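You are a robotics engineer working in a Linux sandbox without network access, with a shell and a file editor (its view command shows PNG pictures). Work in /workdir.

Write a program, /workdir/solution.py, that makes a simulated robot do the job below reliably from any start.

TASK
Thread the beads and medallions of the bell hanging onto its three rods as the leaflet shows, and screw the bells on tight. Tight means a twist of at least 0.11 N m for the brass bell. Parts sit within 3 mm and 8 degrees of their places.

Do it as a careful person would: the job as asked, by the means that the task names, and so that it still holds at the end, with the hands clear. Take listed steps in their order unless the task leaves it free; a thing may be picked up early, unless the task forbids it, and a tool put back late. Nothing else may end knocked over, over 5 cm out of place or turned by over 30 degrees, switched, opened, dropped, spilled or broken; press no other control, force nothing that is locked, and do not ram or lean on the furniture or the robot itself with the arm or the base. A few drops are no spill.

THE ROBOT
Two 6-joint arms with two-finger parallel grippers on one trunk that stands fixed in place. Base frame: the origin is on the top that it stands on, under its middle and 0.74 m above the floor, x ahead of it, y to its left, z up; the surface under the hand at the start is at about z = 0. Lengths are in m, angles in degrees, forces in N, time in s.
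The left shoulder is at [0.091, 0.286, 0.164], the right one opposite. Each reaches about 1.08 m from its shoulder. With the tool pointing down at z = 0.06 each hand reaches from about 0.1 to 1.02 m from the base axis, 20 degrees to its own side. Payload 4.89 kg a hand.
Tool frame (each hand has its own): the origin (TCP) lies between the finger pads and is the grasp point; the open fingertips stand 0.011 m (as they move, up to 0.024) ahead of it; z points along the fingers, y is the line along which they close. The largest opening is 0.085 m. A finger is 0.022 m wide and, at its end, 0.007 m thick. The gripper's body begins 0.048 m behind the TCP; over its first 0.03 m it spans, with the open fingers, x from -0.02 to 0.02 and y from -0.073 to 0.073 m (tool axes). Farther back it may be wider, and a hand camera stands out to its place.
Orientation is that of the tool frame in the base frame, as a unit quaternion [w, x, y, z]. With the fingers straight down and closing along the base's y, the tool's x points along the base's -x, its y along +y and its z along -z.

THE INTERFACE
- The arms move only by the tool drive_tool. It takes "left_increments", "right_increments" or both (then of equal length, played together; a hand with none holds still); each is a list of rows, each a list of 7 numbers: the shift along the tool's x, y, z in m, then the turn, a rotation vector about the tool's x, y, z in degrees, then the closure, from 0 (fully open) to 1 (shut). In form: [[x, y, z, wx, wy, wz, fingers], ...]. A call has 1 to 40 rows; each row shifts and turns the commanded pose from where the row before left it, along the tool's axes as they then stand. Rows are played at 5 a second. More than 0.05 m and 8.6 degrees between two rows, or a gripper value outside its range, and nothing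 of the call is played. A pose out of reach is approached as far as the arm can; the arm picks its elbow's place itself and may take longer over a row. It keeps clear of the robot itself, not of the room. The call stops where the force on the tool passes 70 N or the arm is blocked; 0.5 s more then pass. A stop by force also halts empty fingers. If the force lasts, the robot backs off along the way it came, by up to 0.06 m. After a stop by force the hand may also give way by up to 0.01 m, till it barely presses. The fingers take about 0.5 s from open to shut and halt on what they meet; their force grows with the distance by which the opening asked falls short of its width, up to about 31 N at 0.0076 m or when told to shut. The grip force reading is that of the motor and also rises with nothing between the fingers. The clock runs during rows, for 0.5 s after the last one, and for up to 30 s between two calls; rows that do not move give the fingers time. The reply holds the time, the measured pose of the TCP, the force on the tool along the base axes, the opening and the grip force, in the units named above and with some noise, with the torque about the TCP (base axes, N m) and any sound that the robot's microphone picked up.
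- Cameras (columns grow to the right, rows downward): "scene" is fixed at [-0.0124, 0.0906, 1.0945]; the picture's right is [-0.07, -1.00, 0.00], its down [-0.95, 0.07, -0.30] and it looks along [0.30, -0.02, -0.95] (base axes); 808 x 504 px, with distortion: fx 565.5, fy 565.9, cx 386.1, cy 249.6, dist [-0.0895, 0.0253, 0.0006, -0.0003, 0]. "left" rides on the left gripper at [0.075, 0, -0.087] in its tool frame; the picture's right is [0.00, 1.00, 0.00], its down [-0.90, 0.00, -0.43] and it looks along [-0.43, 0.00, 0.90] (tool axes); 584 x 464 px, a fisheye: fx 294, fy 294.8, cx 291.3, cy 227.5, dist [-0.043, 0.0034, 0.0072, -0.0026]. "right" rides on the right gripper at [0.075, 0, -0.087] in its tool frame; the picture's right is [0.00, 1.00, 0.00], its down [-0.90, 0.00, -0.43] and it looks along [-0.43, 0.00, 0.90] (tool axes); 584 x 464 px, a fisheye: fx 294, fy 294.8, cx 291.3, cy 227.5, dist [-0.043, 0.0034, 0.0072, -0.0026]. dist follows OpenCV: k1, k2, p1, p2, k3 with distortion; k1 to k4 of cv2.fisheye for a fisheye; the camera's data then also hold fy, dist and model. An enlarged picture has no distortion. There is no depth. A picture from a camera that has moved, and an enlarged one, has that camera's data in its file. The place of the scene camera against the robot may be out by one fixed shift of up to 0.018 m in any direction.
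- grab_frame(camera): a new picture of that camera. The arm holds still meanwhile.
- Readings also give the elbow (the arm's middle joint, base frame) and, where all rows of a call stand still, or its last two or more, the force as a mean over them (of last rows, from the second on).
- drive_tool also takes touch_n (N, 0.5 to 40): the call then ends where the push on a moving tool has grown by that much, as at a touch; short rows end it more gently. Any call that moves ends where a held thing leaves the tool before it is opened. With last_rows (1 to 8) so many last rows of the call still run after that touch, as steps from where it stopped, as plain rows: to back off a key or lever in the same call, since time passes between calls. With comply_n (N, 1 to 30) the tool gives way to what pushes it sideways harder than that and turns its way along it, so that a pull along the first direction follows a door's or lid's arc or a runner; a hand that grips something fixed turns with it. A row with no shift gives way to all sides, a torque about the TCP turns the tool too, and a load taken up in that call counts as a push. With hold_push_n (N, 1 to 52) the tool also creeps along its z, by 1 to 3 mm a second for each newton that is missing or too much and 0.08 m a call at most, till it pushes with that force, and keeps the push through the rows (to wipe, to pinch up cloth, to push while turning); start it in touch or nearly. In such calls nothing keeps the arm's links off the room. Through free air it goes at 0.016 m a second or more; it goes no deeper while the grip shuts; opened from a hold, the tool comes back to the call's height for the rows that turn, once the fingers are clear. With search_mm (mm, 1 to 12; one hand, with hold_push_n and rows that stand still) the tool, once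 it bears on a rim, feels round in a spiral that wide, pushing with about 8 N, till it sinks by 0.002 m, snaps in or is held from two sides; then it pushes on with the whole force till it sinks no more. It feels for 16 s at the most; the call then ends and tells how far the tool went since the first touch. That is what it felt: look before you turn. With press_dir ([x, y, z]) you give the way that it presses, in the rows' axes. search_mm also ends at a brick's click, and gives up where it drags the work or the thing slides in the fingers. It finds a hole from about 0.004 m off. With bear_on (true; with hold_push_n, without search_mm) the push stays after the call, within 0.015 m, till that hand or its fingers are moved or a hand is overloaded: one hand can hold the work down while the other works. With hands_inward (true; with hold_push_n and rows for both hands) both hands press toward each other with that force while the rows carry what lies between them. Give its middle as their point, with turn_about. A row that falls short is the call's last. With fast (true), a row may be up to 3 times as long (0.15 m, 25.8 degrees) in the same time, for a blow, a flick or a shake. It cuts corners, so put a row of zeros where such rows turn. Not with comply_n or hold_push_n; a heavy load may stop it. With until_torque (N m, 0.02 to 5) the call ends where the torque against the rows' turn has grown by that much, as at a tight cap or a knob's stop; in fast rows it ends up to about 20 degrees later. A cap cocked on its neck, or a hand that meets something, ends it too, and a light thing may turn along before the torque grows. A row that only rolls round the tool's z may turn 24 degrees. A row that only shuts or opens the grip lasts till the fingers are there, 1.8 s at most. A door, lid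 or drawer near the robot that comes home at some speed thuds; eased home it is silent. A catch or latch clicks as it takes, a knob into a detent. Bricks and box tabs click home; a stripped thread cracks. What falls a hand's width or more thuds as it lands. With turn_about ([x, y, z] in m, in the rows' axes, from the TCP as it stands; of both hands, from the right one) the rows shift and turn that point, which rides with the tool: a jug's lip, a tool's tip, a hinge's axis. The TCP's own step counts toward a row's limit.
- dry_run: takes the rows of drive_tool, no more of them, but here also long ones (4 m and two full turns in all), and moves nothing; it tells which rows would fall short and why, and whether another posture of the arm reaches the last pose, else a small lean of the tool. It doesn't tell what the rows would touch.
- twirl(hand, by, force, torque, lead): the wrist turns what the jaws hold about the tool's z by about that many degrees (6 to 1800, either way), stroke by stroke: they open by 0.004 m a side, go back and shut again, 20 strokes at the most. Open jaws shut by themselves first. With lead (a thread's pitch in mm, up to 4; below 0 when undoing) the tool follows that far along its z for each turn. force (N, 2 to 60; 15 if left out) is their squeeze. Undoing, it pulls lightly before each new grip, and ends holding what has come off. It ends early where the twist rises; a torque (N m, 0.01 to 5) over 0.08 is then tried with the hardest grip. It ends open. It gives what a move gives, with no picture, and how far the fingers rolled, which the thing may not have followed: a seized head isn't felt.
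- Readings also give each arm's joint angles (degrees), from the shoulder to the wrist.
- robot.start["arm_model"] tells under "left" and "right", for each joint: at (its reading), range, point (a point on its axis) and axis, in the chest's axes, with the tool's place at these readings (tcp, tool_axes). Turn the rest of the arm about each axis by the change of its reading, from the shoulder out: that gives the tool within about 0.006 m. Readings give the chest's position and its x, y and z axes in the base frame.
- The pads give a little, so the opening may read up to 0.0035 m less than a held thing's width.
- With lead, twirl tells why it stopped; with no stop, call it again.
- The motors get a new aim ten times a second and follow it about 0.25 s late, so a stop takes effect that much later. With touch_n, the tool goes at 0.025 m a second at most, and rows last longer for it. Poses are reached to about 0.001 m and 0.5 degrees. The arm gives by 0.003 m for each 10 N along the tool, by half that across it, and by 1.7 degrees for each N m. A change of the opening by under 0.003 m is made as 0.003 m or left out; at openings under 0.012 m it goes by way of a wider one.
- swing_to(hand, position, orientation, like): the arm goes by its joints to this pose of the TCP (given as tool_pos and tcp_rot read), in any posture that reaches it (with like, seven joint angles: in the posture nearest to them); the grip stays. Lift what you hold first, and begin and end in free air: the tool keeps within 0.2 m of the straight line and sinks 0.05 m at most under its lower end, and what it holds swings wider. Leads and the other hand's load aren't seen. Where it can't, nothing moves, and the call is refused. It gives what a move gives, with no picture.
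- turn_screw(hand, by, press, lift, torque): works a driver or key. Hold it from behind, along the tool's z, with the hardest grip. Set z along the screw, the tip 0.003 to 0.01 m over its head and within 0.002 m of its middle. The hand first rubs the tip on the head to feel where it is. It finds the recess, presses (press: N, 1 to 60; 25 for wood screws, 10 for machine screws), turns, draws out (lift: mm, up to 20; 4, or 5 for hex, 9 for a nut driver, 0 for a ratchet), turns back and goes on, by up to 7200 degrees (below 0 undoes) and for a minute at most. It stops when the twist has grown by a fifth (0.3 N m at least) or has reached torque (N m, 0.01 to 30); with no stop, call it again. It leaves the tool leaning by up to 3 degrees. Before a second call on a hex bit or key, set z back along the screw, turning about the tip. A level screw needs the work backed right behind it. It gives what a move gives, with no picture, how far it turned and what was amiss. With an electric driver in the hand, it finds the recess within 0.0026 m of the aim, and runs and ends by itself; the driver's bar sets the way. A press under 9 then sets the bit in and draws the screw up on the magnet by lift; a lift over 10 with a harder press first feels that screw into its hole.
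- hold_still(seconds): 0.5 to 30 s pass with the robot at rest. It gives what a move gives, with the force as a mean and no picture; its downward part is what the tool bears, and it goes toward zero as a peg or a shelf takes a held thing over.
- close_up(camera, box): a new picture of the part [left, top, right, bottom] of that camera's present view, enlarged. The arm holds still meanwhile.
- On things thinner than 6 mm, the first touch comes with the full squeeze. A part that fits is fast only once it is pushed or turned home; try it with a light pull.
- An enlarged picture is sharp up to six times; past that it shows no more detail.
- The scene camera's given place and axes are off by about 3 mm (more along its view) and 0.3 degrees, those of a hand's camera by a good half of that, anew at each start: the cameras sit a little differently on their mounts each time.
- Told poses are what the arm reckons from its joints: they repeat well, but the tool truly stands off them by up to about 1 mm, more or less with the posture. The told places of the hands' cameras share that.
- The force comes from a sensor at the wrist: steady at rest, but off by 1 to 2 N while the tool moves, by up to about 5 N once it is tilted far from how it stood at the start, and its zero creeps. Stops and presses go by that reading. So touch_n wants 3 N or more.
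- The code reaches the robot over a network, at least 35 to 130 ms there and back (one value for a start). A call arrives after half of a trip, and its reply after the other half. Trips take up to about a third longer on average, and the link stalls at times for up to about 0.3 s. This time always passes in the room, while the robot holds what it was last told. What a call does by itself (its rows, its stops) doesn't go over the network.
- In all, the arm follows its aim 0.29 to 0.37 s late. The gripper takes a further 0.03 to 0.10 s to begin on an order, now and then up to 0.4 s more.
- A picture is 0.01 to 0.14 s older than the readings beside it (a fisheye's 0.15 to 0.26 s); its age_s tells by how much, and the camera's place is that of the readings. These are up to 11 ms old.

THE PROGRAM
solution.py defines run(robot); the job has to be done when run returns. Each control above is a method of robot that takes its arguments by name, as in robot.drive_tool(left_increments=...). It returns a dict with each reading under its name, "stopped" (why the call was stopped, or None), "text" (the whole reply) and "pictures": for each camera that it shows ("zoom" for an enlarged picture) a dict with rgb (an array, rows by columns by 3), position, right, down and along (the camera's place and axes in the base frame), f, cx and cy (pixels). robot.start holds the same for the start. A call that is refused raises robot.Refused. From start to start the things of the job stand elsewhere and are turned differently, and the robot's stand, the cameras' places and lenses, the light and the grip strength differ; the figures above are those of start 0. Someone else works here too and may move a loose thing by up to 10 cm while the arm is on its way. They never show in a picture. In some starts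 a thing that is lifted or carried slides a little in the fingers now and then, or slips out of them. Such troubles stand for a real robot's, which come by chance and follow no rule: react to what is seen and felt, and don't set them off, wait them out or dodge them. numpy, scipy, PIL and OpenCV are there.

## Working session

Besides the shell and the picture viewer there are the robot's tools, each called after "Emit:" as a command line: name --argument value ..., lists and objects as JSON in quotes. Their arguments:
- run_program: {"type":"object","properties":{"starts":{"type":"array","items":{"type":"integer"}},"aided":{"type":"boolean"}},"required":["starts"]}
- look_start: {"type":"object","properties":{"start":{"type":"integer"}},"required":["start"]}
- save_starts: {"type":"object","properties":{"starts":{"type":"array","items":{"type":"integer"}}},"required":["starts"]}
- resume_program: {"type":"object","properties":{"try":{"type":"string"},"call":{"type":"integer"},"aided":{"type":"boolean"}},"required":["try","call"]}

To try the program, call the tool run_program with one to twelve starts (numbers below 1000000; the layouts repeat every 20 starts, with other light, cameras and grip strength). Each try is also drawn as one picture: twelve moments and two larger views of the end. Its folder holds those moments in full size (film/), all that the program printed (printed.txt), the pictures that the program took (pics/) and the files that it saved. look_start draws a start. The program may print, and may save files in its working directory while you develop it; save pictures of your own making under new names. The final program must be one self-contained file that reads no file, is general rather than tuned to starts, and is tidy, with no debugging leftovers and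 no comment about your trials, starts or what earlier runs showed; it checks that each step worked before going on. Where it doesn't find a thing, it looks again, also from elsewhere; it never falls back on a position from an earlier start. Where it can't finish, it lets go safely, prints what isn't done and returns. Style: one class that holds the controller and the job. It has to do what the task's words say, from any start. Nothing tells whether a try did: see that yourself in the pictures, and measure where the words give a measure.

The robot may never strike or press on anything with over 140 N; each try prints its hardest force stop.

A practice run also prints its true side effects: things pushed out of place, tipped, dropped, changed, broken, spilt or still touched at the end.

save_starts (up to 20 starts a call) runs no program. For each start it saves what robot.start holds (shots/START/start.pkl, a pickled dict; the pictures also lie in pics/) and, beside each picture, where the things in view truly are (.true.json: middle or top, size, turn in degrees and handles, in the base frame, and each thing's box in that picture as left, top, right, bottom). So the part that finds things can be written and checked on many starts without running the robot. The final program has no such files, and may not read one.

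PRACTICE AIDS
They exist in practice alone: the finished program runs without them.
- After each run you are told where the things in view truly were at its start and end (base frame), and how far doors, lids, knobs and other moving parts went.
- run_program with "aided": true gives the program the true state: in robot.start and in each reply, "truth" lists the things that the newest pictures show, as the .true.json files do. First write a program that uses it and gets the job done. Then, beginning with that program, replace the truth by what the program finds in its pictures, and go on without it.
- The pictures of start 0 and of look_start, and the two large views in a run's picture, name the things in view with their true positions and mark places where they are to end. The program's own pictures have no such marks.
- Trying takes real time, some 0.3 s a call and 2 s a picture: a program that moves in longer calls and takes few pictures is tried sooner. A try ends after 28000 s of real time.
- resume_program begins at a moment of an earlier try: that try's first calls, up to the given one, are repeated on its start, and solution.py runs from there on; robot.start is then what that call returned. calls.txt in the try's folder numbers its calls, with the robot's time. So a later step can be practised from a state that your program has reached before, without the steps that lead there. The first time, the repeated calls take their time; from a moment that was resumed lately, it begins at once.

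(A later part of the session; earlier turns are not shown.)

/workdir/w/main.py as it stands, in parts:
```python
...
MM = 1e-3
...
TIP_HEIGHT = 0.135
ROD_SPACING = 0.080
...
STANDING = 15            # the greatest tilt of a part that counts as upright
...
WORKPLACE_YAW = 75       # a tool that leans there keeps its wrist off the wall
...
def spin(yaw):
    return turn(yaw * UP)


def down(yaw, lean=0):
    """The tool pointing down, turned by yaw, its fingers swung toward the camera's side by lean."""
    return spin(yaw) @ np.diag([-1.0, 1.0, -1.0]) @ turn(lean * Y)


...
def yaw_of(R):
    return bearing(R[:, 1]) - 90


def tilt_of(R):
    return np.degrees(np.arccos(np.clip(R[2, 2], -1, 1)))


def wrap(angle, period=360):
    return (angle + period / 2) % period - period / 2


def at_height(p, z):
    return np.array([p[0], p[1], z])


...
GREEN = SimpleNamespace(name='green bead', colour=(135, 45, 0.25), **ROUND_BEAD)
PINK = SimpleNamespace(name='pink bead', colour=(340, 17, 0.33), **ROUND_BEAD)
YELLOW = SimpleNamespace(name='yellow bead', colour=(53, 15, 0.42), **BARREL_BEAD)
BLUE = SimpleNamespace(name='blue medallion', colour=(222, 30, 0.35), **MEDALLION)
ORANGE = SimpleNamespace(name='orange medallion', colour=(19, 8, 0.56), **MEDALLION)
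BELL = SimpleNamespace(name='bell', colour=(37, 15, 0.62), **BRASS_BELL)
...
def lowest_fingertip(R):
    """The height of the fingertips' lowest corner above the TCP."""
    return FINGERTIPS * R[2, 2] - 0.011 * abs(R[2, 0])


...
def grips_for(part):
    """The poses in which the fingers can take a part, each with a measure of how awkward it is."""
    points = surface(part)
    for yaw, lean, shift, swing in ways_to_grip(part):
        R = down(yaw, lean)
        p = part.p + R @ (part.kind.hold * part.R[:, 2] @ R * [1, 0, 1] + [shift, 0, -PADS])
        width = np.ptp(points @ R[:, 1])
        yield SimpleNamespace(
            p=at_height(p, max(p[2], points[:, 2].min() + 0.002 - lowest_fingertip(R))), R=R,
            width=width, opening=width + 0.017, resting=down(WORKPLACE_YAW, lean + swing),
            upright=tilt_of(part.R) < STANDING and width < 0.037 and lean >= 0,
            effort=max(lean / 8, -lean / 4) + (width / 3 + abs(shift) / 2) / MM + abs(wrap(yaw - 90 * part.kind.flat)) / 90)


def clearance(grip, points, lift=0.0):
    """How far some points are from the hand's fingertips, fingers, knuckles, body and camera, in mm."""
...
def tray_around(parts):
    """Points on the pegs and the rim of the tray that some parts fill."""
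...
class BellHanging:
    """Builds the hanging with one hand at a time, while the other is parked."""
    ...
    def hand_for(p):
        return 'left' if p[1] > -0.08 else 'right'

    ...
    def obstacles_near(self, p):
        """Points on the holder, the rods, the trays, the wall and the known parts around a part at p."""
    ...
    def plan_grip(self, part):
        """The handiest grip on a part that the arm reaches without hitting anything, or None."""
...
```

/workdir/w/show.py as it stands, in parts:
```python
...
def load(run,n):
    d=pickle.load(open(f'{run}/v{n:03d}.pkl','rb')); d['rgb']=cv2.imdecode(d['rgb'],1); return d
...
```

```bash
cd /workdir; sed -n 801,1250p w/main.py
```

```text
        mount = self.arm.mount
        for spread in (4, 1):
            sightings = []
            for picture, rod in shots:
                view = make_view(picture, mount)
                tip = sight_tip(view, tips[rod], self.stacks[rod], spread)
                if tip.score > 0.5:
                    sightings.append((picture, rod, project(view, tip.p)))
            if len(sightings) < 6:
                return False
            mount, tips, misses = adjust(sightings, tips)
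        if np.median(misses) > 0.5:
            return False
        self.arm.mount, self.tips = mount, tips
        return True

    def bar_yaw(self):
        return bearing(self.tips[0] - self.tips[2])

    def threaded(self):
        """The parts on the rods."""
        return [SimpleNamespace(kind=kind, p=seat(tip, stack[:n + 1]), R=spin(self.bar_yaw()))
                for tip, stack in zip(self.tips, self.stacks) for n, kind in enumerate(stack)]

    def is_news(self, view, p):
        """Whether what a view shows at p is neither a known part nor a place that was tried often in vain."""
        known = [part.p for part in self.threaded() + self.loose]
        known += [place for place, _ in self.misses if len(self.missed_yaws(place)) >= 4]
        return all(apart(along_sight(view, place, p[2]), p) > 0.016 for place in known)

    def missed_yaws(self, p):
        return [yaw for place, yaw in self.misses if apart(place, p) < 0.01]

    def survey(self, place, kinds):
        """Notes the loose parts of these kinds that can be seen from a place."""
        view = self.look_from(place)
        far = []
        for kind in kinds:
            wanted = sum(layer.count(kind) for layer in LEAFLET) - sum(stack.count(kind) for stack in self.stacks)
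            for spot in spots_of(view, kind)[:wanted + 5]:
                if sum(part.kind is kind for part in self.loose) < wanted and self.is_news(view, spot):
                    close = self.zoom(spot, 0.045)
                    part = recognise(close, spot)
                    if part and self.is_news(view, part.p):
                        (self.loose if part.p[0] < FAR else far).append(with_bore_up(close, part))
        for part in far:
            if self.is_news(view, part.p) and self.is_solid(part):
                self.loose.append(part)

    def is_solid(self, part):
        """Whether a part keeps its place when seen from two sides, as a drawing on the leaflet does not."""
        for yaw in (50, -50):
            self.travel(self.lookouts_near(part.p)[0], down(yaw))
            seen = recognise(self.zoom(part.p, 0.045), part.p, [part.kind])
            if not seen or apart(seen.p, part.p) > 0.012:
                return False
        return True

    def find(self, kind, near):
        """A loose part of this kind; if none is known, the table is searched outward from near."""
        for place in (None, *self.lookouts_near(near)):
            if place is not None:
                self.survey(place, [kind])
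            parts = [part for part in self.loose if part.kind is kind]
            if parts:
                part = min(parts, key=lambda part: apart(part.p, near))
                self.loose = [other for other in self.loose if other is not part]
                return part
        raise RuntimeError(f'no {kind.name} is found')

    def on_rod(self, rod, stack, slack=0.006):
        """The stack's last part as it sits on the rod, or None if it is not seen in its place."""
        tip, place = self.tips[rod], seat(self.tips[rod], stack)
        score = 0.45 if len(stack) < len(self.stacks[rod]) else 0.55
        for facing in self.bar_yaw() - 90 + np.array([0, 35]):
            self.travel(at_height(tip - 0.04 * spin(facing) @ X, CARRY_HEIGHT), down(facing))
            view = self.zoom(at_height(tip, 0.1), 0.075)
            part = fit_standing(view, stack[-1], place, [0.7 * X, 0.7 * Y, 2 * UP])
            if convincing(part, score, share=0.1) and np.linalg.norm(part.p - place) < slack:
                return part
        return None

    # ------------------------------------------------------------ picking

    def obstacles_near(self, p):
        """Points on the holder, the rods, the trays, the wall and the known parts around a part at p."""
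        grid = np.mgrid[-0.5:0.5:21j, -0.5:0.5:9j].reshape(2, -1).T
        axes = spin(self.bar_yaw())
        holder = [grid * size @ axes[:, :2].T + at_height(self.tips[1], z) for size, z in HOLDER]
        rods = [np.linspace(at_height(tip, BAR_TOP), tip, 12) for tip in self.tips]
        parts = [surface(part)[::2] for part in self.threaded() + self.loose]
        points = np.vstack([*holder, *rods, *parts, *self.trays, wall_behind(p)])
        return points[(apart(points, p) > 0.008) & (apart(points, p) < 0.22)]

    def plan_grip(self, part):
        """The handiest grip on a part that the arm reaches without hitting anything, or None."""
        obstacles, leaflet, missed = self.obstacles_near(part.p), leaflet_behind(part.p), self.missed_yaws(part.p)

        def cost(grip):
            repeats = sum(abs(wrap(yaw - yaw_of(grip.R), 180)) < 25 for yaw in missed)
            crowding = max(5 - clearance(grip, obstacles), 0) + max(-clearance(grip, leaflet), 0) / 4
            return grip.effort + 4 * repeats + crowding

        grips = [grip for grip in grips_for(part) if apart(grip.p - WRIST * grip.R[:, 2], self.arm.base) > 0.24]
        free = (grip for grip in sorted(grips, key=cost)
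                if all(clearance(grip, obstacles, lift) > 4 for lift in (0.035, 0.07, 0.11)))
        return next((grip for grip in islice(free, 40) if self.reaches(grip.p, grip.R)), None)

    def look_closely(self, part):
        """Hovers over a part and gives it as seen from there, or None if it is gone or out of reach."""
        for _ in range(4):
            grip = self.plan_grip(part)
            if grip is None:
                return None
            self.set_opening(grip.opening)
            self.travel(grip.p + 0.07 * UP, grip.R)
            view = self.zoom(part.p, 0.04)
            guesses = filter(None, (part, recognise(view, part.p, [part.kind])))
            seen = best_of(refit(view, part.kind, guess.p, guess.R) for guess in guesses)
            if not convincing(seen):
                return None
            seen = with_bore_up(view, seen)
            same_bore = abs(seen.R[:, 2] @ part.R[:, 2]) > 0.94
            if apart(seen.p, part.p) < 0.006 and (same_bore or not to_be_turned(seen)):
                return seen
            part = seen
        return None

    def pick(self, part):
        """Lifts a loose part and tells whether it is in the fingers."""
        self.use(self.hand_for(part.p))
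        seen = self.look_closely(part)
        grip = seen and self.plan_grip(seen)
        if grip:
            self.set_opening(grip.opening)
            if self.travel(grip.p + 0.035 * UP, grip.R) and self.move(grip.p, step=0.005, touch_n=8):
                self.grip(grip.width)
                p, R = self.pose()
                self.held = SimpleNamespace(kind=part.kind, grip=grip, p=(seen.p - p) @ R * [1, 0, 1],
                                            R=R.T @ (spin(yaw_of(R)) if grip.upright else seen.R))
                if self.sense('finger_gap') > grip.width + 0.003:
                    self.release(grip.opening)
            self.rise()
        if not self.holding():
            self.misses.append(((seen or part).p, yaw_of(self.aim[1])))
        return self.holding()

    def rise(self):
        self.move(at_height(self.aim[0], max(self.aim[0][2], CARRY_HEIGHT)))

    def held_at(self, p, R):
        """The held part as it lies when the tool is in a pose."""
        return SimpleNamespace(kind=self.held.kind, p=p + R @ self.held.p, R=R @ self.held.R)

    def set_down(self):
        """Lays the held part on the workplace as planned with its grip, or else back where it was taken."""
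        grip = self.held.grip
        part = self.held_at(np.zeros(3), grip.resting)
        lowest = min(surface(part)[:, 2].min(), lowest_fingertip(grip.resting))
        for p, R in ((WORKPLACE - at_height(part.p, lowest), grip.resting), (grip.p, grip.R)):
            if self.holding() and self.travel(p + 0.03 * UP, R):
                self.move(p, step=0.003, touch_n=6)
                self.loose.append(self.held_at(*self.pose()))
                break
        self.release(grip.opening)

    def start_over(self, kind):
        """Frees the hand and gives the place near which to look for the part that it had."""
        self.loose = [part for part in self.loose if part.kind is not kind]
        if self.holding():
            self.set_down()
        self.held = None
        self.rise()
        self.rest(2)
        return self.aim[0]

    def fetch(self, kind, near):
        """Gets a part of this kind upright into the fingers; a fallen one goes by way of the workplace."""
        for _ in range(14):
            if self.pick(self.find(kind, near)) and self.held.grip.upright:
                return
            near = self.start_over(kind)
        raise RuntimeError(f'no {kind.name} can be picked up')

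    # ------------------------------------------------------------ threading

    def carrying_pose(self, foot, yaw):
        """The tool's pose that sets the held part upright with its bore's lower end at foot."""
        R = spin(yaw) @ self.held.R.T
        return foot + self.held.kind.half * UP - R @ self.held.p, R

    def threading_yaws(self, rod):
        """The yaws at which the held part can go onto a rod, the handiest first."""
        if self.held.kind.flat:
            now = yaw_of(self.aim[1] @ self.held.R)
            yaws = sorted(self.bar_yaw() + np.array([0, 180]), key=lambda yaw: abs(wrap(yaw - now)))
        else:
            yaws = self.bar_yaw() - 90 + np.array([0, 25, -25])
        return [yaw for yaw in yaws if self.reaches(*self.carrying_pose(self.tips[rod] - 0.02 * UP, yaw))]

    def measure_held(self):
        """Measures how the part now sits in the fingers and tells whether that worked."""
        self.rest()
        p, R = self.pose()
        guess = self.held_at(p, R)
        part = fit(self.zoom(guess.p, 0.03), guess.kind.outline, guess.p, guess.R,
                   [1.5 * R[:, 0], 0.4 * R[:, 1], 4 * UP], [6 * R[:, 1], 5 * np.cross(R[:, 1], UP)])
        if part.score > 0.55:
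            self.held.p, self.held.R = (part.p - p) @ R, R.T @ part.R
        return part.score > 0.55

    def hover(self, rod, yaw):
        """Holds the part above and beside the tip, measures both, and tells whether both were seen."""
        p, R = self.carrying_pose(self.tips[rod] + 0.045 * UP, yaw)
        aside = 0.05 * R[:, 1] * np.sign(R[:, 1] @ (p - self.arm.base)) - 0.015 * at_height(R[:, 0], 0)
        if not (self.travel(p + aside, R) and self.holding() and self.measure_held()):
            return False
        tip = sight_tip(self.zoom(self.tips[rod] - 0.008 * UP, 0.025), self.tips[rod], self.stacks[rod], 1.5)
        if tip.score < 0.5 or apart(tip.p, self.tips[rod]) > 0.004:
            self.find_rods()
            return False
        self.tips[rod] = tip.p
        return True

    def lower_onto(self, rod, yaw):
        """Lowers the held part over the tip and tells whether the rod went in."""
        kind, tip = self.held.kind, self.tips[rod]
        for height in (0.045, 0.012):
            if not self.move(*self.carrying_pose(tip + height * UP, yaw)):
                return False
        p, R = self.carrying_pose(at_height(tip, stack_top(self.stacks[rod]) - 0.001), yaw)
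        self.move(at_height(p, max(p[2], TIP_HEIGHT - PALM)), R, step=0.005, touch_n=6 if kind is BELL else 12)
        foot = self.held_at(*self.pose()).p[2] - kind.half
        if foot < TIP_HEIGHT - (0.0012 if kind is BELL else 0.004):
            return True
        self.move(self.aim[0] + 0.02 * UP)
        return False

    def thread(self, rod):
        """Puts the held part onto a rod and tells whether it was let go there; a bell gets its first turn."""
        for yaw in np.repeat(self.threading_yaws(rod), 2)[:4]:
            if self.holding() and self.hover(rod, yaw) and self.lower_onto(rod, yaw):
                if self.held.kind is BELL:
                    self.swivel(96, self.held.p)
                self.release(self.held.grip.opening)
                return True
        return False

    def add(self, kind, rod):
        """Brings a part of this kind onto a rod and makes sure that it sits there."""
        stack, near = self.stacks[rod] + [kind], self.tips[rod]
        self.misses = []
        for _ in range(6):
            self.fetch(kind, near)
            if not self.thread(rod):
                near = self.start_over(kind)
            if self.on_rod(rod, stack):
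                self.stacks[rod] = stack
                return
        raise RuntimeError(f'the {kind.name} does not get onto the {ROD_NAMES[rod]} rod')

    def medallion_skew(self, rod):
        """By how much a rod's medallion is turned out of line with the bar, or None if it is not seen."""
        part = self.on_rod(rod, self.stacks[rod][:2])
        return part and wrap(yaw_of(part.R) - self.bar_yaw(), 180)

    def align_medallion(self, rod):
        """Turns a medallion in line with the bar by its right end, on which side no bell is in the way yet."""
        pivot = np.array([-0.023, 0, 0])
        for _ in range(4):
            skew = self.medallion_skew(rod)
            if skew is None or abs(skew) < 4:
                return
            self.use('right')
            R = down(self.bar_yaw() + skew)
            p = seat(self.tips[rod], self.stacks[rod][:2]) + PADS * UP - R @ pivot
            self.set_opening(MEDALLION_WIDTH + 0.017)
            if (self.travel(p + 0.06 * UP, R) and self.move(p, step=0.005, touch_n=8)
                    and self.grip(MEDALLION_WIDTH)):
                self.swivel(skew, pivot)
            self.release(MEDALLION_WIDTH + 0.017)

    # ------------------------------------------------------------ screwing

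    def wind_back(self, yaw):
        """Lets go of the bell and rolls back to a yaw."""
        self.release(BELL_WIDTH + 0.012)
        self.roll(30 - (yaw - yaw_of(self.aim[1]) + 30) % 360)

    def tighten(self):
        """Turns on in small steps while the twist rises, and tells whether it reached its mark."""
        self.rest()
        idle = self.sense('torque')[2]
        twists = [0, 0]
        if self.grip(BELL_WIDTH):
            while min(twists[-2:]) < AIMED_TWIST and len(twists) < (16 if max(twists) > 0.08 else 6):
                self.roll(8 if twists[-1] < AIMED_TWIST else 3)
                twists.append(self.sense('torque')[2] - idle)
        self.release(BELL_WIDTH + 0.012)
        return sorted(twists)[-2] > TIGHT_TWIST + 0.04

    def run_down(self, rod):
        """Screws a bell down stroke by stroke and tells whether it ended tight."""
        p = seat(self.tips[rod], self.stacks[rod]) + (BELL.hold + PADS + 0.002) * UP
        start = self.easy_yaw(p) + STROKE / 2
        self.set_opening(BELL_WIDTH + 0.015)
        self.travel(at_height(p, CARRY_HEIGHT), down(start))
        if not (self.move(p + 0.03 * UP) and self.move(p, step=0.005, touch_n=8)):
            return False
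        for _ in range(12):
            if not self.grip(BELL_WIDTH):
                break
            if not self.roll(STROKE, THREAD_PITCH, until_torque=0.07):
                self.wind_back(start)
                if self.tighten():
                    return True
            self.wind_back(start)
        self.release(BELL_WIDTH + 0.015)
        return False

    def screw_on(self, rod):
        """Makes a rod's bell tight and makes sure that it has come down to its place."""
        for _ in range(3):
            if self.run_down(rod) and self.on_rod(rod, self.stacks[rod], slack=0.003):
                self.tight.add(rod)
                return
            self.find_rods()

    # ------------------------------------------------------------ the job

    def prepare(self):
        """Finds the rods with each hand's camera and takes stock of the parts on that hand's side."""
        for hand, side in (('right', -1), ('left', 1)):
            self.use(hand)
            self.find_rods()
            self.survey(np.array([0.33, self.tips[1][1] + 0.27 * side, 0.30]), KINDS)
            parts = [part for part in self.loose if side * (part.p[1] - self.tips[1][1]) > 0]
            if len(parts) == 6:
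                self.trays.append(tray_around(parts))

    def build(self):
        self.prepare()
        for layer in LEAFLET[:-1]:
            for rod, kind in enumerate(layer):
                self.add(kind, rod)
        for rod in range(3):
            self.align_medallion(rod)
            self.add(BELL, rod)
            self.screw_on(rod)
        for rod, name in enumerate(ROD_NAMES):
            skew = self.medallion_skew(rod)
            if skew is None or abs(skew) > 8:
                print(f'Not done: the medallion on the {name} rod is not seen in line with the bar.')

    def withdraw(self):
        """Sets down what is still held and takes the hand away."""
        if self.holding():
            self.set_down()
        self.travel(PARK[self.hand], down(0))

    def report(self):
        for rod, name in enumerate(ROD_NAMES):
            for layer in LEAFLET[len(self.stacks[rod]):]:
                print(f'Not done: the {layer[rod].name} is not on the {name} rod.')
            if rod not in self.tight:
                print(f'Not done: no bell is tight on the {name} rod.')

    def run(self):
        try:
            self.build()
        except (RuntimeError, self.robot.Refused) as trouble:
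            print(f'Stopped: {trouble}.')
        self.withdraw()
        self.report()


def run(robot):
    BellHanging(robot).run()
```

```bash
cd /workdir; cat w/dev.py; echo ------; cat w/x_slip.py; echo -----; cat w/t8.py; echo ----; cat w/t12.py; awk 'length>120{print FILENAME": "FNR}' w/main.py
```

```text
# ======== development only: logging ========
import pickle, time, traceback
np.set_printoptions(precision=4, suppress=True, linewidth=220)
_LOG = open('log.txt', 'w'); _EV = open('events.txt', 'w'); _S = SimpleNamespace(n=0, clock=0, job=None)
def _log(*a): print(f'{_S.clock:6.1f}', *a, file=_LOG, flush=True)
def _note(*a): print(f'{_S.clock:6.1f}', *a, file=_EV, flush=True); _log('***', *a)
def _extra(rep): return [l for l in rep['text'].split('\n') if not any(l.startswith(k) for k in ('clock','left_','right_','chest','truth','head')) and 'joints allow' not in l]
class _Spy:
    def __init__(s, r): s._r = r; s.start = r.start; s.Refused = r.Refused
    def __getattr__(s, name):
        def call(**kw):
            rep = getattr(s._r, name)(**kw); h = _S.job.hand if _S.job else 'left'
            _S.clock = rep.get('clock', _S.clock)
            if rep.get('pictures') and name in ('close_up', 'grab_frame'):
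                _S.n += 1
                for pic in rep['pictures'].values():
                    pic['n'] = _S.n; pic['truth'] = _S.truth = rep.get('truth')
                    d = dict(pic); d['rgb'] = cv2.imencode('.png', pic['rgb'])[1]; d['mount'] = _S.job.arm.mount; d['gain'] = _S.job.arm.gain; d['hand'] = h
                    pickle.dump(d, open(f'v{_S.n:03d}.pkl', 'wb'))
                _log(name, 'pic', _S.n)
            elif name == 'dry_run': _log(name, 'short' in rep['text'] and rep['text'][:200])
            else:
                _log(name, h[0], len(kw.get(h + '_increments', [])), {k: v for k, v in kw.items() if 'incr' not in k}, rep[h + '_tool_pos'], 'J6', rep[h + '_joint angles'][-1], 'F', rep[h + '_ft_force'], 'T', rep[h + '_torque'], 'gap', rep[h + '_finger_gap'], (rep['stopped'] or '')[:110], _extra(rep) if not rep['stopped'] and _extra(rep) else '')
                ex = [l for l in _extra(rep) if 'sound' in l or 'hear' in l or 'left the' in l]
                if ex: _note('HEARD', ex)
            return rep
        return call
_fit = fit; _FITS = []
def fit(view, outline, p, R, *a, **k):
    r = _fit(view, outline, p, R, *a, **k)
    pts, _ = outline_samples(view, outline, r.p, r.R, 160)
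    _FITS.append((view.picture.get('n'), outline.__name__, round(float(r.score), 2), project(view, pts @ r.R.T + r.p).astype(np.float32)))
    _log('  fit', view.picture.get('n'), outline.__name__, r.p, 'd', np.round((r.p - p) * 1e3, 1), 'rot', np.round(turn_of(r.R @ R.T), 1), 'score', round(r.score, 2))
    return r
_fit_part = fit_part
def fit_part(view, kind, *a, **k):
    r = _fit_part(view, kind, *a, **k); _log('     ', kind.name, 'share', round(r.share, 2)); return r
def _short(v):
    if isinstance(v, SimpleNamespace):
        if hasattr(v, 'name'): return v.name
        if hasattr(v, 'rgb'): return f"pic{v.picture.get('n')}"
        if hasattr(v, 'effort'): return f"<grip {v.p} yaw{yaw_of(v.R):.0f} lean{np.degrees(np.arcsin(v.R[2, 0])):.0f} w{v.width:.4f} up{v.upright}>"
        if hasattr(v, 'p'): return f"<{getattr(getattr(v, 'kind', None), 'name', '')} {v.p} tilt{tilt_of(v.R):.0f}@{bearing(v.R[:, 2]):.0f} yaw{yaw_of(v.R):.1f} s{getattr(v, 'score', 0):.2f} c{getattr(v, 'share', 0):.2f}>"
    if isinstance(v, (list, tuple)): return '[' + ','.join(_short(x) for x in v) + ']'
    if isinstance(v, np.ndarray): return f'R(yaw {yaw_of(v):.0f} z {np.round(v[:, 2], 2)})' if v.shape == (3, 3) and abs(np.linalg.det(v) - 1) < 0.01 else str(v).replace('\n', '')
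    if isinstance(v, float): return f'{v:.3f}'
    return str(v)
def _wrap(name):
    f = getattr(BellHanging, name)
    def g(self, *a, **k):
        _log('>', name, _short(a)); r = f(self, *a, **k)
        more = ''
        if name == 'measure_rods': more = f'{self.hand} mount {self.arm.mount} tips {_short(self.tips)}'
        if name == 'survey': more = _short([p for p in self.loose if len(a[1]) > 1 or p.kind is a[1][0]])
        if name == 'measure_held' and self.held: more = f'{self.held.p * 1e3} bore {self.held.R[:, 2]}'
        if name == 'lower_onto' and self.held: more = f'tip {self.tips[a[0]]} F {self.sense("ft_force")} foot {(self.pose()[0] + self.pose()[1] @ self.held.p)[2] - self.held.kind.half:.4f}'
        if name == 'set_down': more = f'{self.pose()[0]} {_short(self.loose[-1:])}'
        if name in ('look_closely', 'find') and r and getattr(_S, 'truth', None):
            t = min(_S.truth, key=lambda t: np.linalg.norm(np.array(t.get('centre', [9, 9, 9])) - r.p)); more = f"TRUE {t['name']} err {np.round((r.p - t.get('centre', 0)) * 1e3, 1)} tilt {t.get('tilt')}"
        if name in ('look_closely', 'on_rod', 'survey', 'measure_held', 'is_solid'): more += f' pic{_S.n}'
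        _note(name, _short(a) if name in ('add', 'find', 'survey') else '', '->', _short(r), more); return r
    setattr(BellHanging, name, g)
for _n in 'measure_rods survey is_solid find plan_grip look_closely pick set_down measure_held hover lower_onto thread on_rod add medallion_skew tighten run_down'.split():
    if hasattr(BellHanging, _n): _wrap(_n)
def run(robot):
    job = BellHanging(_Spy(robot)); _S.job = job
    try: job.run()
    except Exception: _note(traceback.format_exc()); print(traceback.format_exc())
    pickle.dump(_FITS, open('fits.pkl', 'wb')); _note('end')
------

# ======== development only: parts are let fall on purpose, medallions are put on askew ========
_thread = BellHanging.thread; _yaws = BellHanging.threading_yaws
def _rng(self):
    if not hasattr(self, 'rng'): self.rng = np.random.default_rng(int(abs(self.robot.start['pictures']['left']['rgb'].sum()))); self.dropped = set()
    return self.rng
def _slippy(self, rod):
    rng = _rng(self); key = (rod, len(self.stacks[rod]))
    if key not in self.dropped and rng.random() < _P_DROP:
        mode = rng.choice(['lift', 'mid', 'hover', 'tip'], p=[.2, .3, .35, .15])
        yaw = _yaws(self, rod)[0]
        p, R = self.carrying_pose(self.tips[rod] + 0.045 * UP, yaw)
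        aside = 0.05 * R[:, 1] * np.sign(R[:, 1] @ (p - self.arm.base)) - 0.015 * at_height(R[:, 0], 0)
        if mode == 'mid' and self.aim[0][0] < FAR:
            rows = self.rows(self.aim, (p + aside, R), 0.04); n = rng.integers(1, len(rows))
            self.drive(rows[:n]); self.aim = self.pose()
        elif mode == 'hover': self.travel(p + aside, R)
        elif mode == 'tip': self.travel(p + aside * rng.uniform(0.05, 0.4), R)
        _note('DROP', self.held.kind.name, mode, self.pose()[0])
        self.drive([[0, 0, 0, 0, 0, 0, 0.4]] * 3 + [[0, 0, 0, 0, 0, 0, 1]] * 4); self.drive([[0, 0, 0, 0, 0, 0, 1]] * 2)
    self.dropped.add(key)
    return _thread(self, rod)
BellHanging.thread = _slippy
def _askew(self, rod):
    yaws = _yaws(self, rod)
    if self.held.kind.flat and _rng(self).random() < _P_SKEW:
        yaw = yaws[0] + _rng(self).uniform(-60, 60)
        if self.reaches(*self.carrying_pose(self.tips[rod] - 0.02 * UP, yaw)): _note('ASKEW', yaw - yaws[0]); return [yaw] + yaws
    return yaws
BellHanging.threading_yaws = _askew
_P_DROP, _P_SKEW = 0.3, 0.5
-----
# offline check of grip planning
import sys,pickle,time; sys.path.insert(0,'w')
from main import *
np.set_printoptions(precision=3,suppress=True,linewidth=200)
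start=pickle.load(open('shots/0/start.pkl','rb'))
class R_: 
    start=start
job=BellHanging(R_()); job.reaches=lambda p,R: True
def show(part):
    job.hand=job.hand_for(part.p); t=time.time(); g=job.plan_grip(part)
    return None if g is None else f"yaw {yaw_of(g.R):4.0f} lean {np.degrees(np.arcsin(g.R[2,0])):3.0f} w {g.width*1e3:.0f} clr {clearance(g,job.obstacles()):5.1f} leaf {clearance(g,leaflet_face(part.p)):4.0f} z {g.p[2]:.4f} {time.time()-t:.1f}s"
for bx in (0.245,0.295):
    job.tips=np.array([[bx,-0.1+d,TIP_HEIGHT] for d in (0.08,0,-0.08)]); job.stacks=[[GREEN,BLUE,YELLOW,BELL],[YELLOW,ORANGE,PINK],[GREEN,BLUE,YELLOW]]
    for dx in (-0.12,-0.08,-0.062,-0.037,0.037,0.062,0.08,0.12):
      for y in (-0.1,-0.06):
        out=[]
        for kind,R,h in ((GREEN,spin(30)@turn(90*X),.011),(BLUE,spin(10)@turn(90*X),.008)):
            out.append(show(SimpleNamespace(kind=kind,p=np.array([bx+dx,y,h+(0.017 if abs(dx)<.05 else 0)]),R=R)))
        print(bx,dx,y,*out,sep=' | ')
for kind,R,h in ((GREEN,spin(30)@turn(90*X),.011),(BLUE,spin(10)@turn(90*X),.008),(BELL,spin(10)@turn(60*X),.014),(BELL,turn(180*X),.018),(BLUE,spin(10)@turn(45*Y),.022)):
    print(kind.name,show(SimpleNamespace(kind=kind,p=WORKPLACE+h*UP,R=R)))
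for kind in KINDS:
    for p in ([.27,-.44],[.22,.3],[.3,.2]): print(kind.name,p,show(SimpleNamespace(kind=kind,p=np.r_[p,kind.half+.005],R=spin(90))))
----
import sys; sys.path.insert(0,'w')
from cases import *
import main
for n in (140,141,147,148,153,158):
    v,d=view('017_start3',n); c=np.array([0.671,0.129,0.011]); kind=YELLOW
    spot=along_sight(v,c,0.016)+[0.002,0.002,0]
    t=time.time(); part=fit_fallen(v,kind,spot); print(n,(part.p-c)*1e3,round(tilt_of(part.R)),round(part.score,2),round(part.share,2),round(time.time()-t,1),end=' | ')
    best=best_of(refit(v,kind,c,spin(y)@turn(90*X)) for y in (-15,0,15)); print((best.p-c)*1e3,round(tilt_of(best.R)),round(best.score,2),round(best.share,2))
w/main.py: 552
```

```bash
cd /workdir; python3 - <<'E'
import sys; sys.path.insert(0,'w')
s=open('w/main.py').read()
old="""        width = np.ptp(points @ R[:, 1])
        yield SimpleNamespace(
            p=at_height(p, max(p[2], points[:, 2].min() + 0.002 - lowest_fingertip(R))), R=R,
            width=width, opening=width + 0.017, resting=down(WORKPLACE_YAW, lean + swing),
            upright=tilt_of(part.R) < STANDING and width < 0.037 and lean >= 0,
            effort=max(lean / 8, -lean / 4) + (width / 3 + abs(shift) / 2) / MM + abs(wrap(yaw - 90 * part.kind.flat)) / 90)
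"""
new="""        width = np.ptp(points @ R[:, 1])
        twist = abs(wrap(yaw - 90 * part.kind.flat))
        yield SimpleNamespace(
            p=at_height(p, max(p[2], points[:, 2].min() + 0.002 - lowest_fingertip(R))), R=R,
            width=width, opening=width + 0.017, resting=down(WORKPLACE_YAW, lean + swing),
            upright=tilt_of(part.R) < STANDING and width < 0.037 and lean >= 0,
            effort=max(lean / 8, -lean / 4) + (width / 3 + abs(shift) / 2) / MM + twist / 90)
"""
assert old in s
open('w/main.py','w').write(s.replace(old,new))
E
ls shots; python3 - <<'E'
import json,glob
f=sorted(glob.glob('/workdir/shots/0/**/*.true.json',recursive=True)); print(f)
d=json.load(open(f[-1])); 
for t in (d if isinstance(d,list) else d.get('things',d)): print(t)
E
```

```text
0
1
10
11
12
13
14
15
16
17
18
19
2
3
4
5
6
7
8
9
['/workdir/shots/0/pics/000_left.true.json', '/workdir/shots/0/pics/000_right.true.json', '/workdir/shots/0/pics/000_scene.true.json']
{'name': 'green round bead', 'centre': [0.285, 0.27, 0.015], 'size': [0.023, 0.021, 0.02], 'yaw': -90.0, 'tilt': 0, 'foot_top_z': [0.005, 0.025], 'box': [275, 271, 286, 283]}
{'name': 'blue mirror medallion', 'centre': [0.341, -0.34, 0.027], 'size': [0.044, 0.016, 0.044], 'yaw': -95.0, 'tilt': 0, 'foot_top_z': [0.005, 0.049], 'box': [569, 219, 594, 235]}
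{'name': 'yellow barrel bead', 'centre': [0.347, 0.27, 0.018], 'size': [0.023, 0.021, 0.026], 'yaw': -90.0, 'tilt': 0, 'foot_top_z': [0.005, 0.031], 'box': [274, 240, 286, 253]}
{'name': 'yellow barrel bead', 'centre': [0.285, 0.204, 0.018], 'size': [0.023, 0.021, 0.026], 'yaw': -90.0, 'tilt': 0, 'foot_top_z': [0.005, 0.031], 'box': [308, 268, 320, 281]}
{'name': 'orange mirror medallion', 'centre': [0.346, -0.274, 0.027], 'size': [0.044, 0.016, 0.044], 'yaw': -95.0, 'tilt': 0, 'foot_top_z': [0.005, 0.049], 'box': [537, 219, 562, 234]}
{'name': 'pink round bead', 'centre': [0.347, 0.204, 0.015], 'size': [0.023, 0.021, 0.02], 'yaw': -90.0, 'tilt': 0, 'foot_top_z': [0.005, 0.025], 'box': [307, 239, 319, 251]}
{'name': 'green round bead', 'centre': [0.285, 0.138, 0.015], 'size': [0.023, 0.021, 0.02], 'yaw': -90.0, 'tilt': 0, 'foot_top_z': [0.005, 0.025], 'box': [342, 267, 353, 277]}
{'name': 'blue mirror medallion', 'centre': [0.335, -0.405, 0.027], 'size': [0.044, 0.016, 0.044], 'yaw': -95.0, 'tilt': 0, 'foot_top_z': [0.005, 0.049], 'box': [601, 220, 626, 235]}
{'name': 'yellow barrel bead', 'centre': [0.347, 0.138, 0.018], 'size': [0.023, 0.021, 0.026], 'yaw': -90.0, 'tilt': 0, 'foot_top_z': [0.005, 0.031], 'box': [340, 235, 351, 249]}
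{'name': 'brass bell', 'centre': [0.284, -0.269, 0.024], 'size': [0.031, 0.03, 0.036], 'yaw': -95.0, 'tilt': 0, 'foot_top_z': [0.006, 0.042], 'box': [543, 246, 562, 264]}
{'name': 'brass bell', 'centre': [0.279, -0.335, 0.024], 'size': [0.031, 0.03, 0.036], 'yaw': -95.0, 'tilt': 0, 'foot_top_z': [0.006, 0.042], 'box': [576, 246, 595, 264]}
{'name': 'brass bell', 'centre': [0.273, -0.4, 0.024], 'size': [0.031, 0.03, 0.036], 'yaw': -95.0, 'tilt': 0, 'foot_top_z': [0.006, 0.042], 'box': [609, 247, 627, 265]}
{'name': 'hanger bar', 'centre': [0.295, -0.08, 0.076], 'size': [0.251, 0.026, 0.118], 'yaw': -90.0, 'tilt': 0, 'foot_top_z': [0.017, 0.135], 'box': [395, 236, 519, 268]}
{'name': 'bell hanging leaflet', 'centre': [0.55, -0.34, 0.133], 'size': [0.42, 0.193, 0.265], 'yaw': -91.0, 'tilt': 0, 'foot_top_z': [0.0, 0.265], 'box': [460, 38, 693, 187]}
{'name': 'bead bar holder', 'centre': [0.295, -0.08, 0.014], 'size': [0.253, 0.1, 0.027], 'yaw': -90.0, 'tilt': 0, 'foot_top_z': [0.0, 0.027], 'box': [391, 231, 522, 290]}
{'name': 'bead tray', 'centre': [0.316, 0.204, 0.007], 'size': [0.21, 0.18, 0.014], 'yaw': -90.0, 'tilt': 0, 'foot_top_z': [0.0, 0.014], 'box': [261, 215, 369, 308]}
```

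```bash
cd /workdir; cat > w/t13.py <<'E'
# offline: normal picks with trays and wall
import sys,pickle,time,json; sys.path.insert(0,'w')
from main import *
np.set_printoptions(precision=3,suppress=True,linewidth=200)
K={'green':GREEN,'pink':PINK,'yellow':YELLOW,'blue':BLUE,'orange':ORANGE,'brass':BELL}
for s in range(20):
    start=pickle.load(open(f'shots/{s}/start.pkl','rb'))
    class R_: pass
    R_.start=start
    job=BellHanging(R_()); job.reaches=lambda p,R: True
    T=json.load(open(f'shots/{s}/pics/000_scene.true.json'))
    T=T if isinstance(T,list) else T['things']
    bar=[t for t in T if t['name']=='hanger bar']
    if not bar: print(s,'no bar'); continue
    bar=bar[0]; ax=spin(bar['yaw'])[:,0]; ax=ax*np.sign(ax[1])
    job.tips=at_height(bar['centre'],TIP_HEIGHT)+np.outer([1,0,-1],ax)*ROD_SPACING
    parts=[SimpleNamespace(kind=K[t['name'].split()[0]],p=np.array(t['centre']),R=spin(t['yaw'])) for t in T if t['name'].split()[0] in K]
    info=[]
    for side in (-1,1):
        ps=[p for p in parts if side*(p.p[1]-job.tips[1][1])>0]
        if len(ps)==6: job.trays.append(tray_around(ps))
        info.append(len(ps))
    out=[]
    for part in parts:
        job.loose=[p for p in parts if p is not part]; job.hand=job.hand_for(part.p)
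        g=job.plan_grip(part)
        out.append(f"{part.kind.name[:2]} {yaw_of(g.R):.0f}/{np.degrees(np.arcsin(g.R[2,0])):.0f} c{clearance(g,job.obstacles_near(part.p)):.0f}" if g else None)
    print(s,info,*out,sep=' | ')
E
python3 w/t13.py
```

```text
0 | [6, 6] | gr 0/0 c7 | bl 85/0 c10 | ye 0/0 c6 | ye 0/0 c16 | or 85/0 c10 | pi 0/0 c16 | gr 0/0 c7 | bl 85/0 c10 | ye 0/0 c7 | be -5/0 c6 | be -5/10 c5 | be -5/10 c5
1 no bar
2 | [6, 6] | gr 3/0 c6 | bl 87/0 c10 | ye 3/0 c6 | ye 3/0 c16 | or 87/0 c10 | pi 3/0 c16 | gr 3/0 c6 | bl 87/20 c10 | ye 3/0 c6 | be -3/10 c5 | be -3/20 c6 | be 42/20 c9
3 | [6, 6] | gr 4/0 c6 | bl -270/10 c10 | ye 4/0 c6 | ye 4/0 c16 | or -270/0 c10 | pi 4/0 c16 | gr 4/0 c6 | bl -90/10 c10 | ye 4/0 c6 | be 15/10 c5 | be 0/20 c6 | be 45/20 c10
4 no bar
5 | [6, 6] | gr -5/0 c6 | bl -270/0 c10 | ye -5/0 c7 | ye -5/0 c16 | or -270/0 c10 | pi -5/0 c15 | gr -5/0 c6 | bl -270/0 c10 | ye -5/0 c7 | be 0/0 c6 | be 0/10 c6 | be 0/10 c5
6 | [6, 6] | gr -12/10 c5 | bl 87/0 c9 | ye 3/0 c6 | ye 3/10 c16 | or 87/0 c10 | pi 3/0 c16 | gr 3/0 c6 | bl 87/10 c10 | ye 3/0 c6 | be -3/0 c6 | be -3/10 c6 | be 42/20 c9
7 | [6, 6] | gr 5/0 c7 | bl 78/0 c10 | ye 5/0 c7 | ye 5/0 c16 | or 78/0 c11 | pi 5/0 c15 | gr 5/0 c7 | bl 78/0 c9 | ye 5/0 c7 | be 3/0 c5 | be -12/10 c6 | be -12/10 c5
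8 | [6, 6] | gr 7/0 c7 | bl -270/0 c10 | ye 7/0 c6 | ye 7/0 c16 | or -270/0 c10 | pi 7/0 c15 | gr 7/0 c6 | bl -270/0 c10 | ye 7/0 c7 | be 0/0 c6 | be 0/0 c6 | be 0/10 c5
9 | [6, 6] | gr -1/0 c6 | bl -268/0 c10 | ye -1/0 c6 | ye -1/0 c16 | or -268/0 c10 | pi -1/0 c16 | gr -1/0 c7 | bl -268/0 c10 | ye -1/0 c6 | be 2/0 c6 | be 2/10 c6 | be 2/10 c5
10 no bar
11 | [6, 6] | gr 1/0 c7 | bl -264/0 c10 | ye 1/0 c6 | ye 1/0 c16 | or -264/0 c10 | pi 1/0 c16 | gr 1/0 c6 | bl -264/0 c9 | ye 1/0 c7 | be 6/0 c7 | be 6/10 c6 | be -9/10 c5
12 | [6, 6] | gr -2/0 c6 | bl -265/0 c10 | ye -2/0 c6 | ye -2/0 c16 | or -265/0 c10 | pi -2/0 c16 | gr -2/0 c7 | bl -265/0 c10 | ye -2/0 c6 | be 5/0 c6 | be 5/10 c6 | be -10/10 c5
13 | [6, 6] | gr 10/0 c7 | bl -267/0 c10 | ye 10/0 c6 | ye -5/0 c15 | or -267/0 c10 | pi -5/0 c13 | gr 10/0 c6 | bl -267/0 c10 | ye 10/0 c7 | be 3/0 c6 | be 3/10 c6 | be 3/10 c5
14 | [6, 6] | gr -4/0 c5 | bl -267/0 c10 | ye 11/0 c6 | ye -4/0 c15 | or -267/0 c10 | pi -4/0 c13 | gr 11/0 c6 | bl -267/0 c10 | ye -4/0 c5 | be 3/0 c6 | be 3/10 c6 | be 3/10 c6
15 | [6, 6] | gr 0/0 c7 | bl 86/0 c10 | ye 0/0 c7 | ye 0/0 c16 | or 86/0 c10 | pi 0/0 c16 | gr 0/0 c7 | bl 86/0 c10 | ye 0/0 c6 | be -4/0 c6 | be -4/10 c6 | be -4/10 c6
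16 | [6, 6] | gr 0/10 c6 | bl 81/10 c10 | ye 0/0 c7 | ye 0/0 c16 | or 81/0 c10 | pi 0/0 c16 | gr 0/0 c7 | bl 81/20 c11 | ye 0/0 c6 | be 6/10 c5 | be -9/20 c6 | be 36/20 c10
17 | [6, 6] | gr 6/0 c7 | bl 87/0 c10 | ye 6/0 c6 | ye 6/0 c16 | or 87/0 c10 | pi 6/0 c15 | gr 6/0 c6 | bl 87/0 c10 | ye 6/0 c7 | be -3/0 c6 | be -3/10 c6 | be -3/10 c5
18 | [6, 6] | gr -1/0 c6 | bl -270/0 c10 | ye -1/0 c6 | ye -1/0 c16 | or -270/0 c10 | pi -1/0 c16 | gr -1/0 c7 | bl -270/0 c10 | ye -1/0 c6 | be 0/0 c6 | be 0/10 c6 | be 0/10 c5
19 | [6, 6] | gr 10/10 c7 | bl -269/0 c10 | ye 10/0 c6 | ye -5/0 c14 | or -269/0 c10 | pi -5/0 c13 | gr 10/0 c6 | bl -269/0 c10 | ye 10/0 c7 | be 1/0 c6 | be 1/0 c6 | be 1/10 c6
```

```bash
cd /workdir; cat w/main.py w/dev.py w/x_slip.py > solution.py; python3 -c "import ast;ast.parse(open('solution.py').read())"
```

```text
(no output)
```

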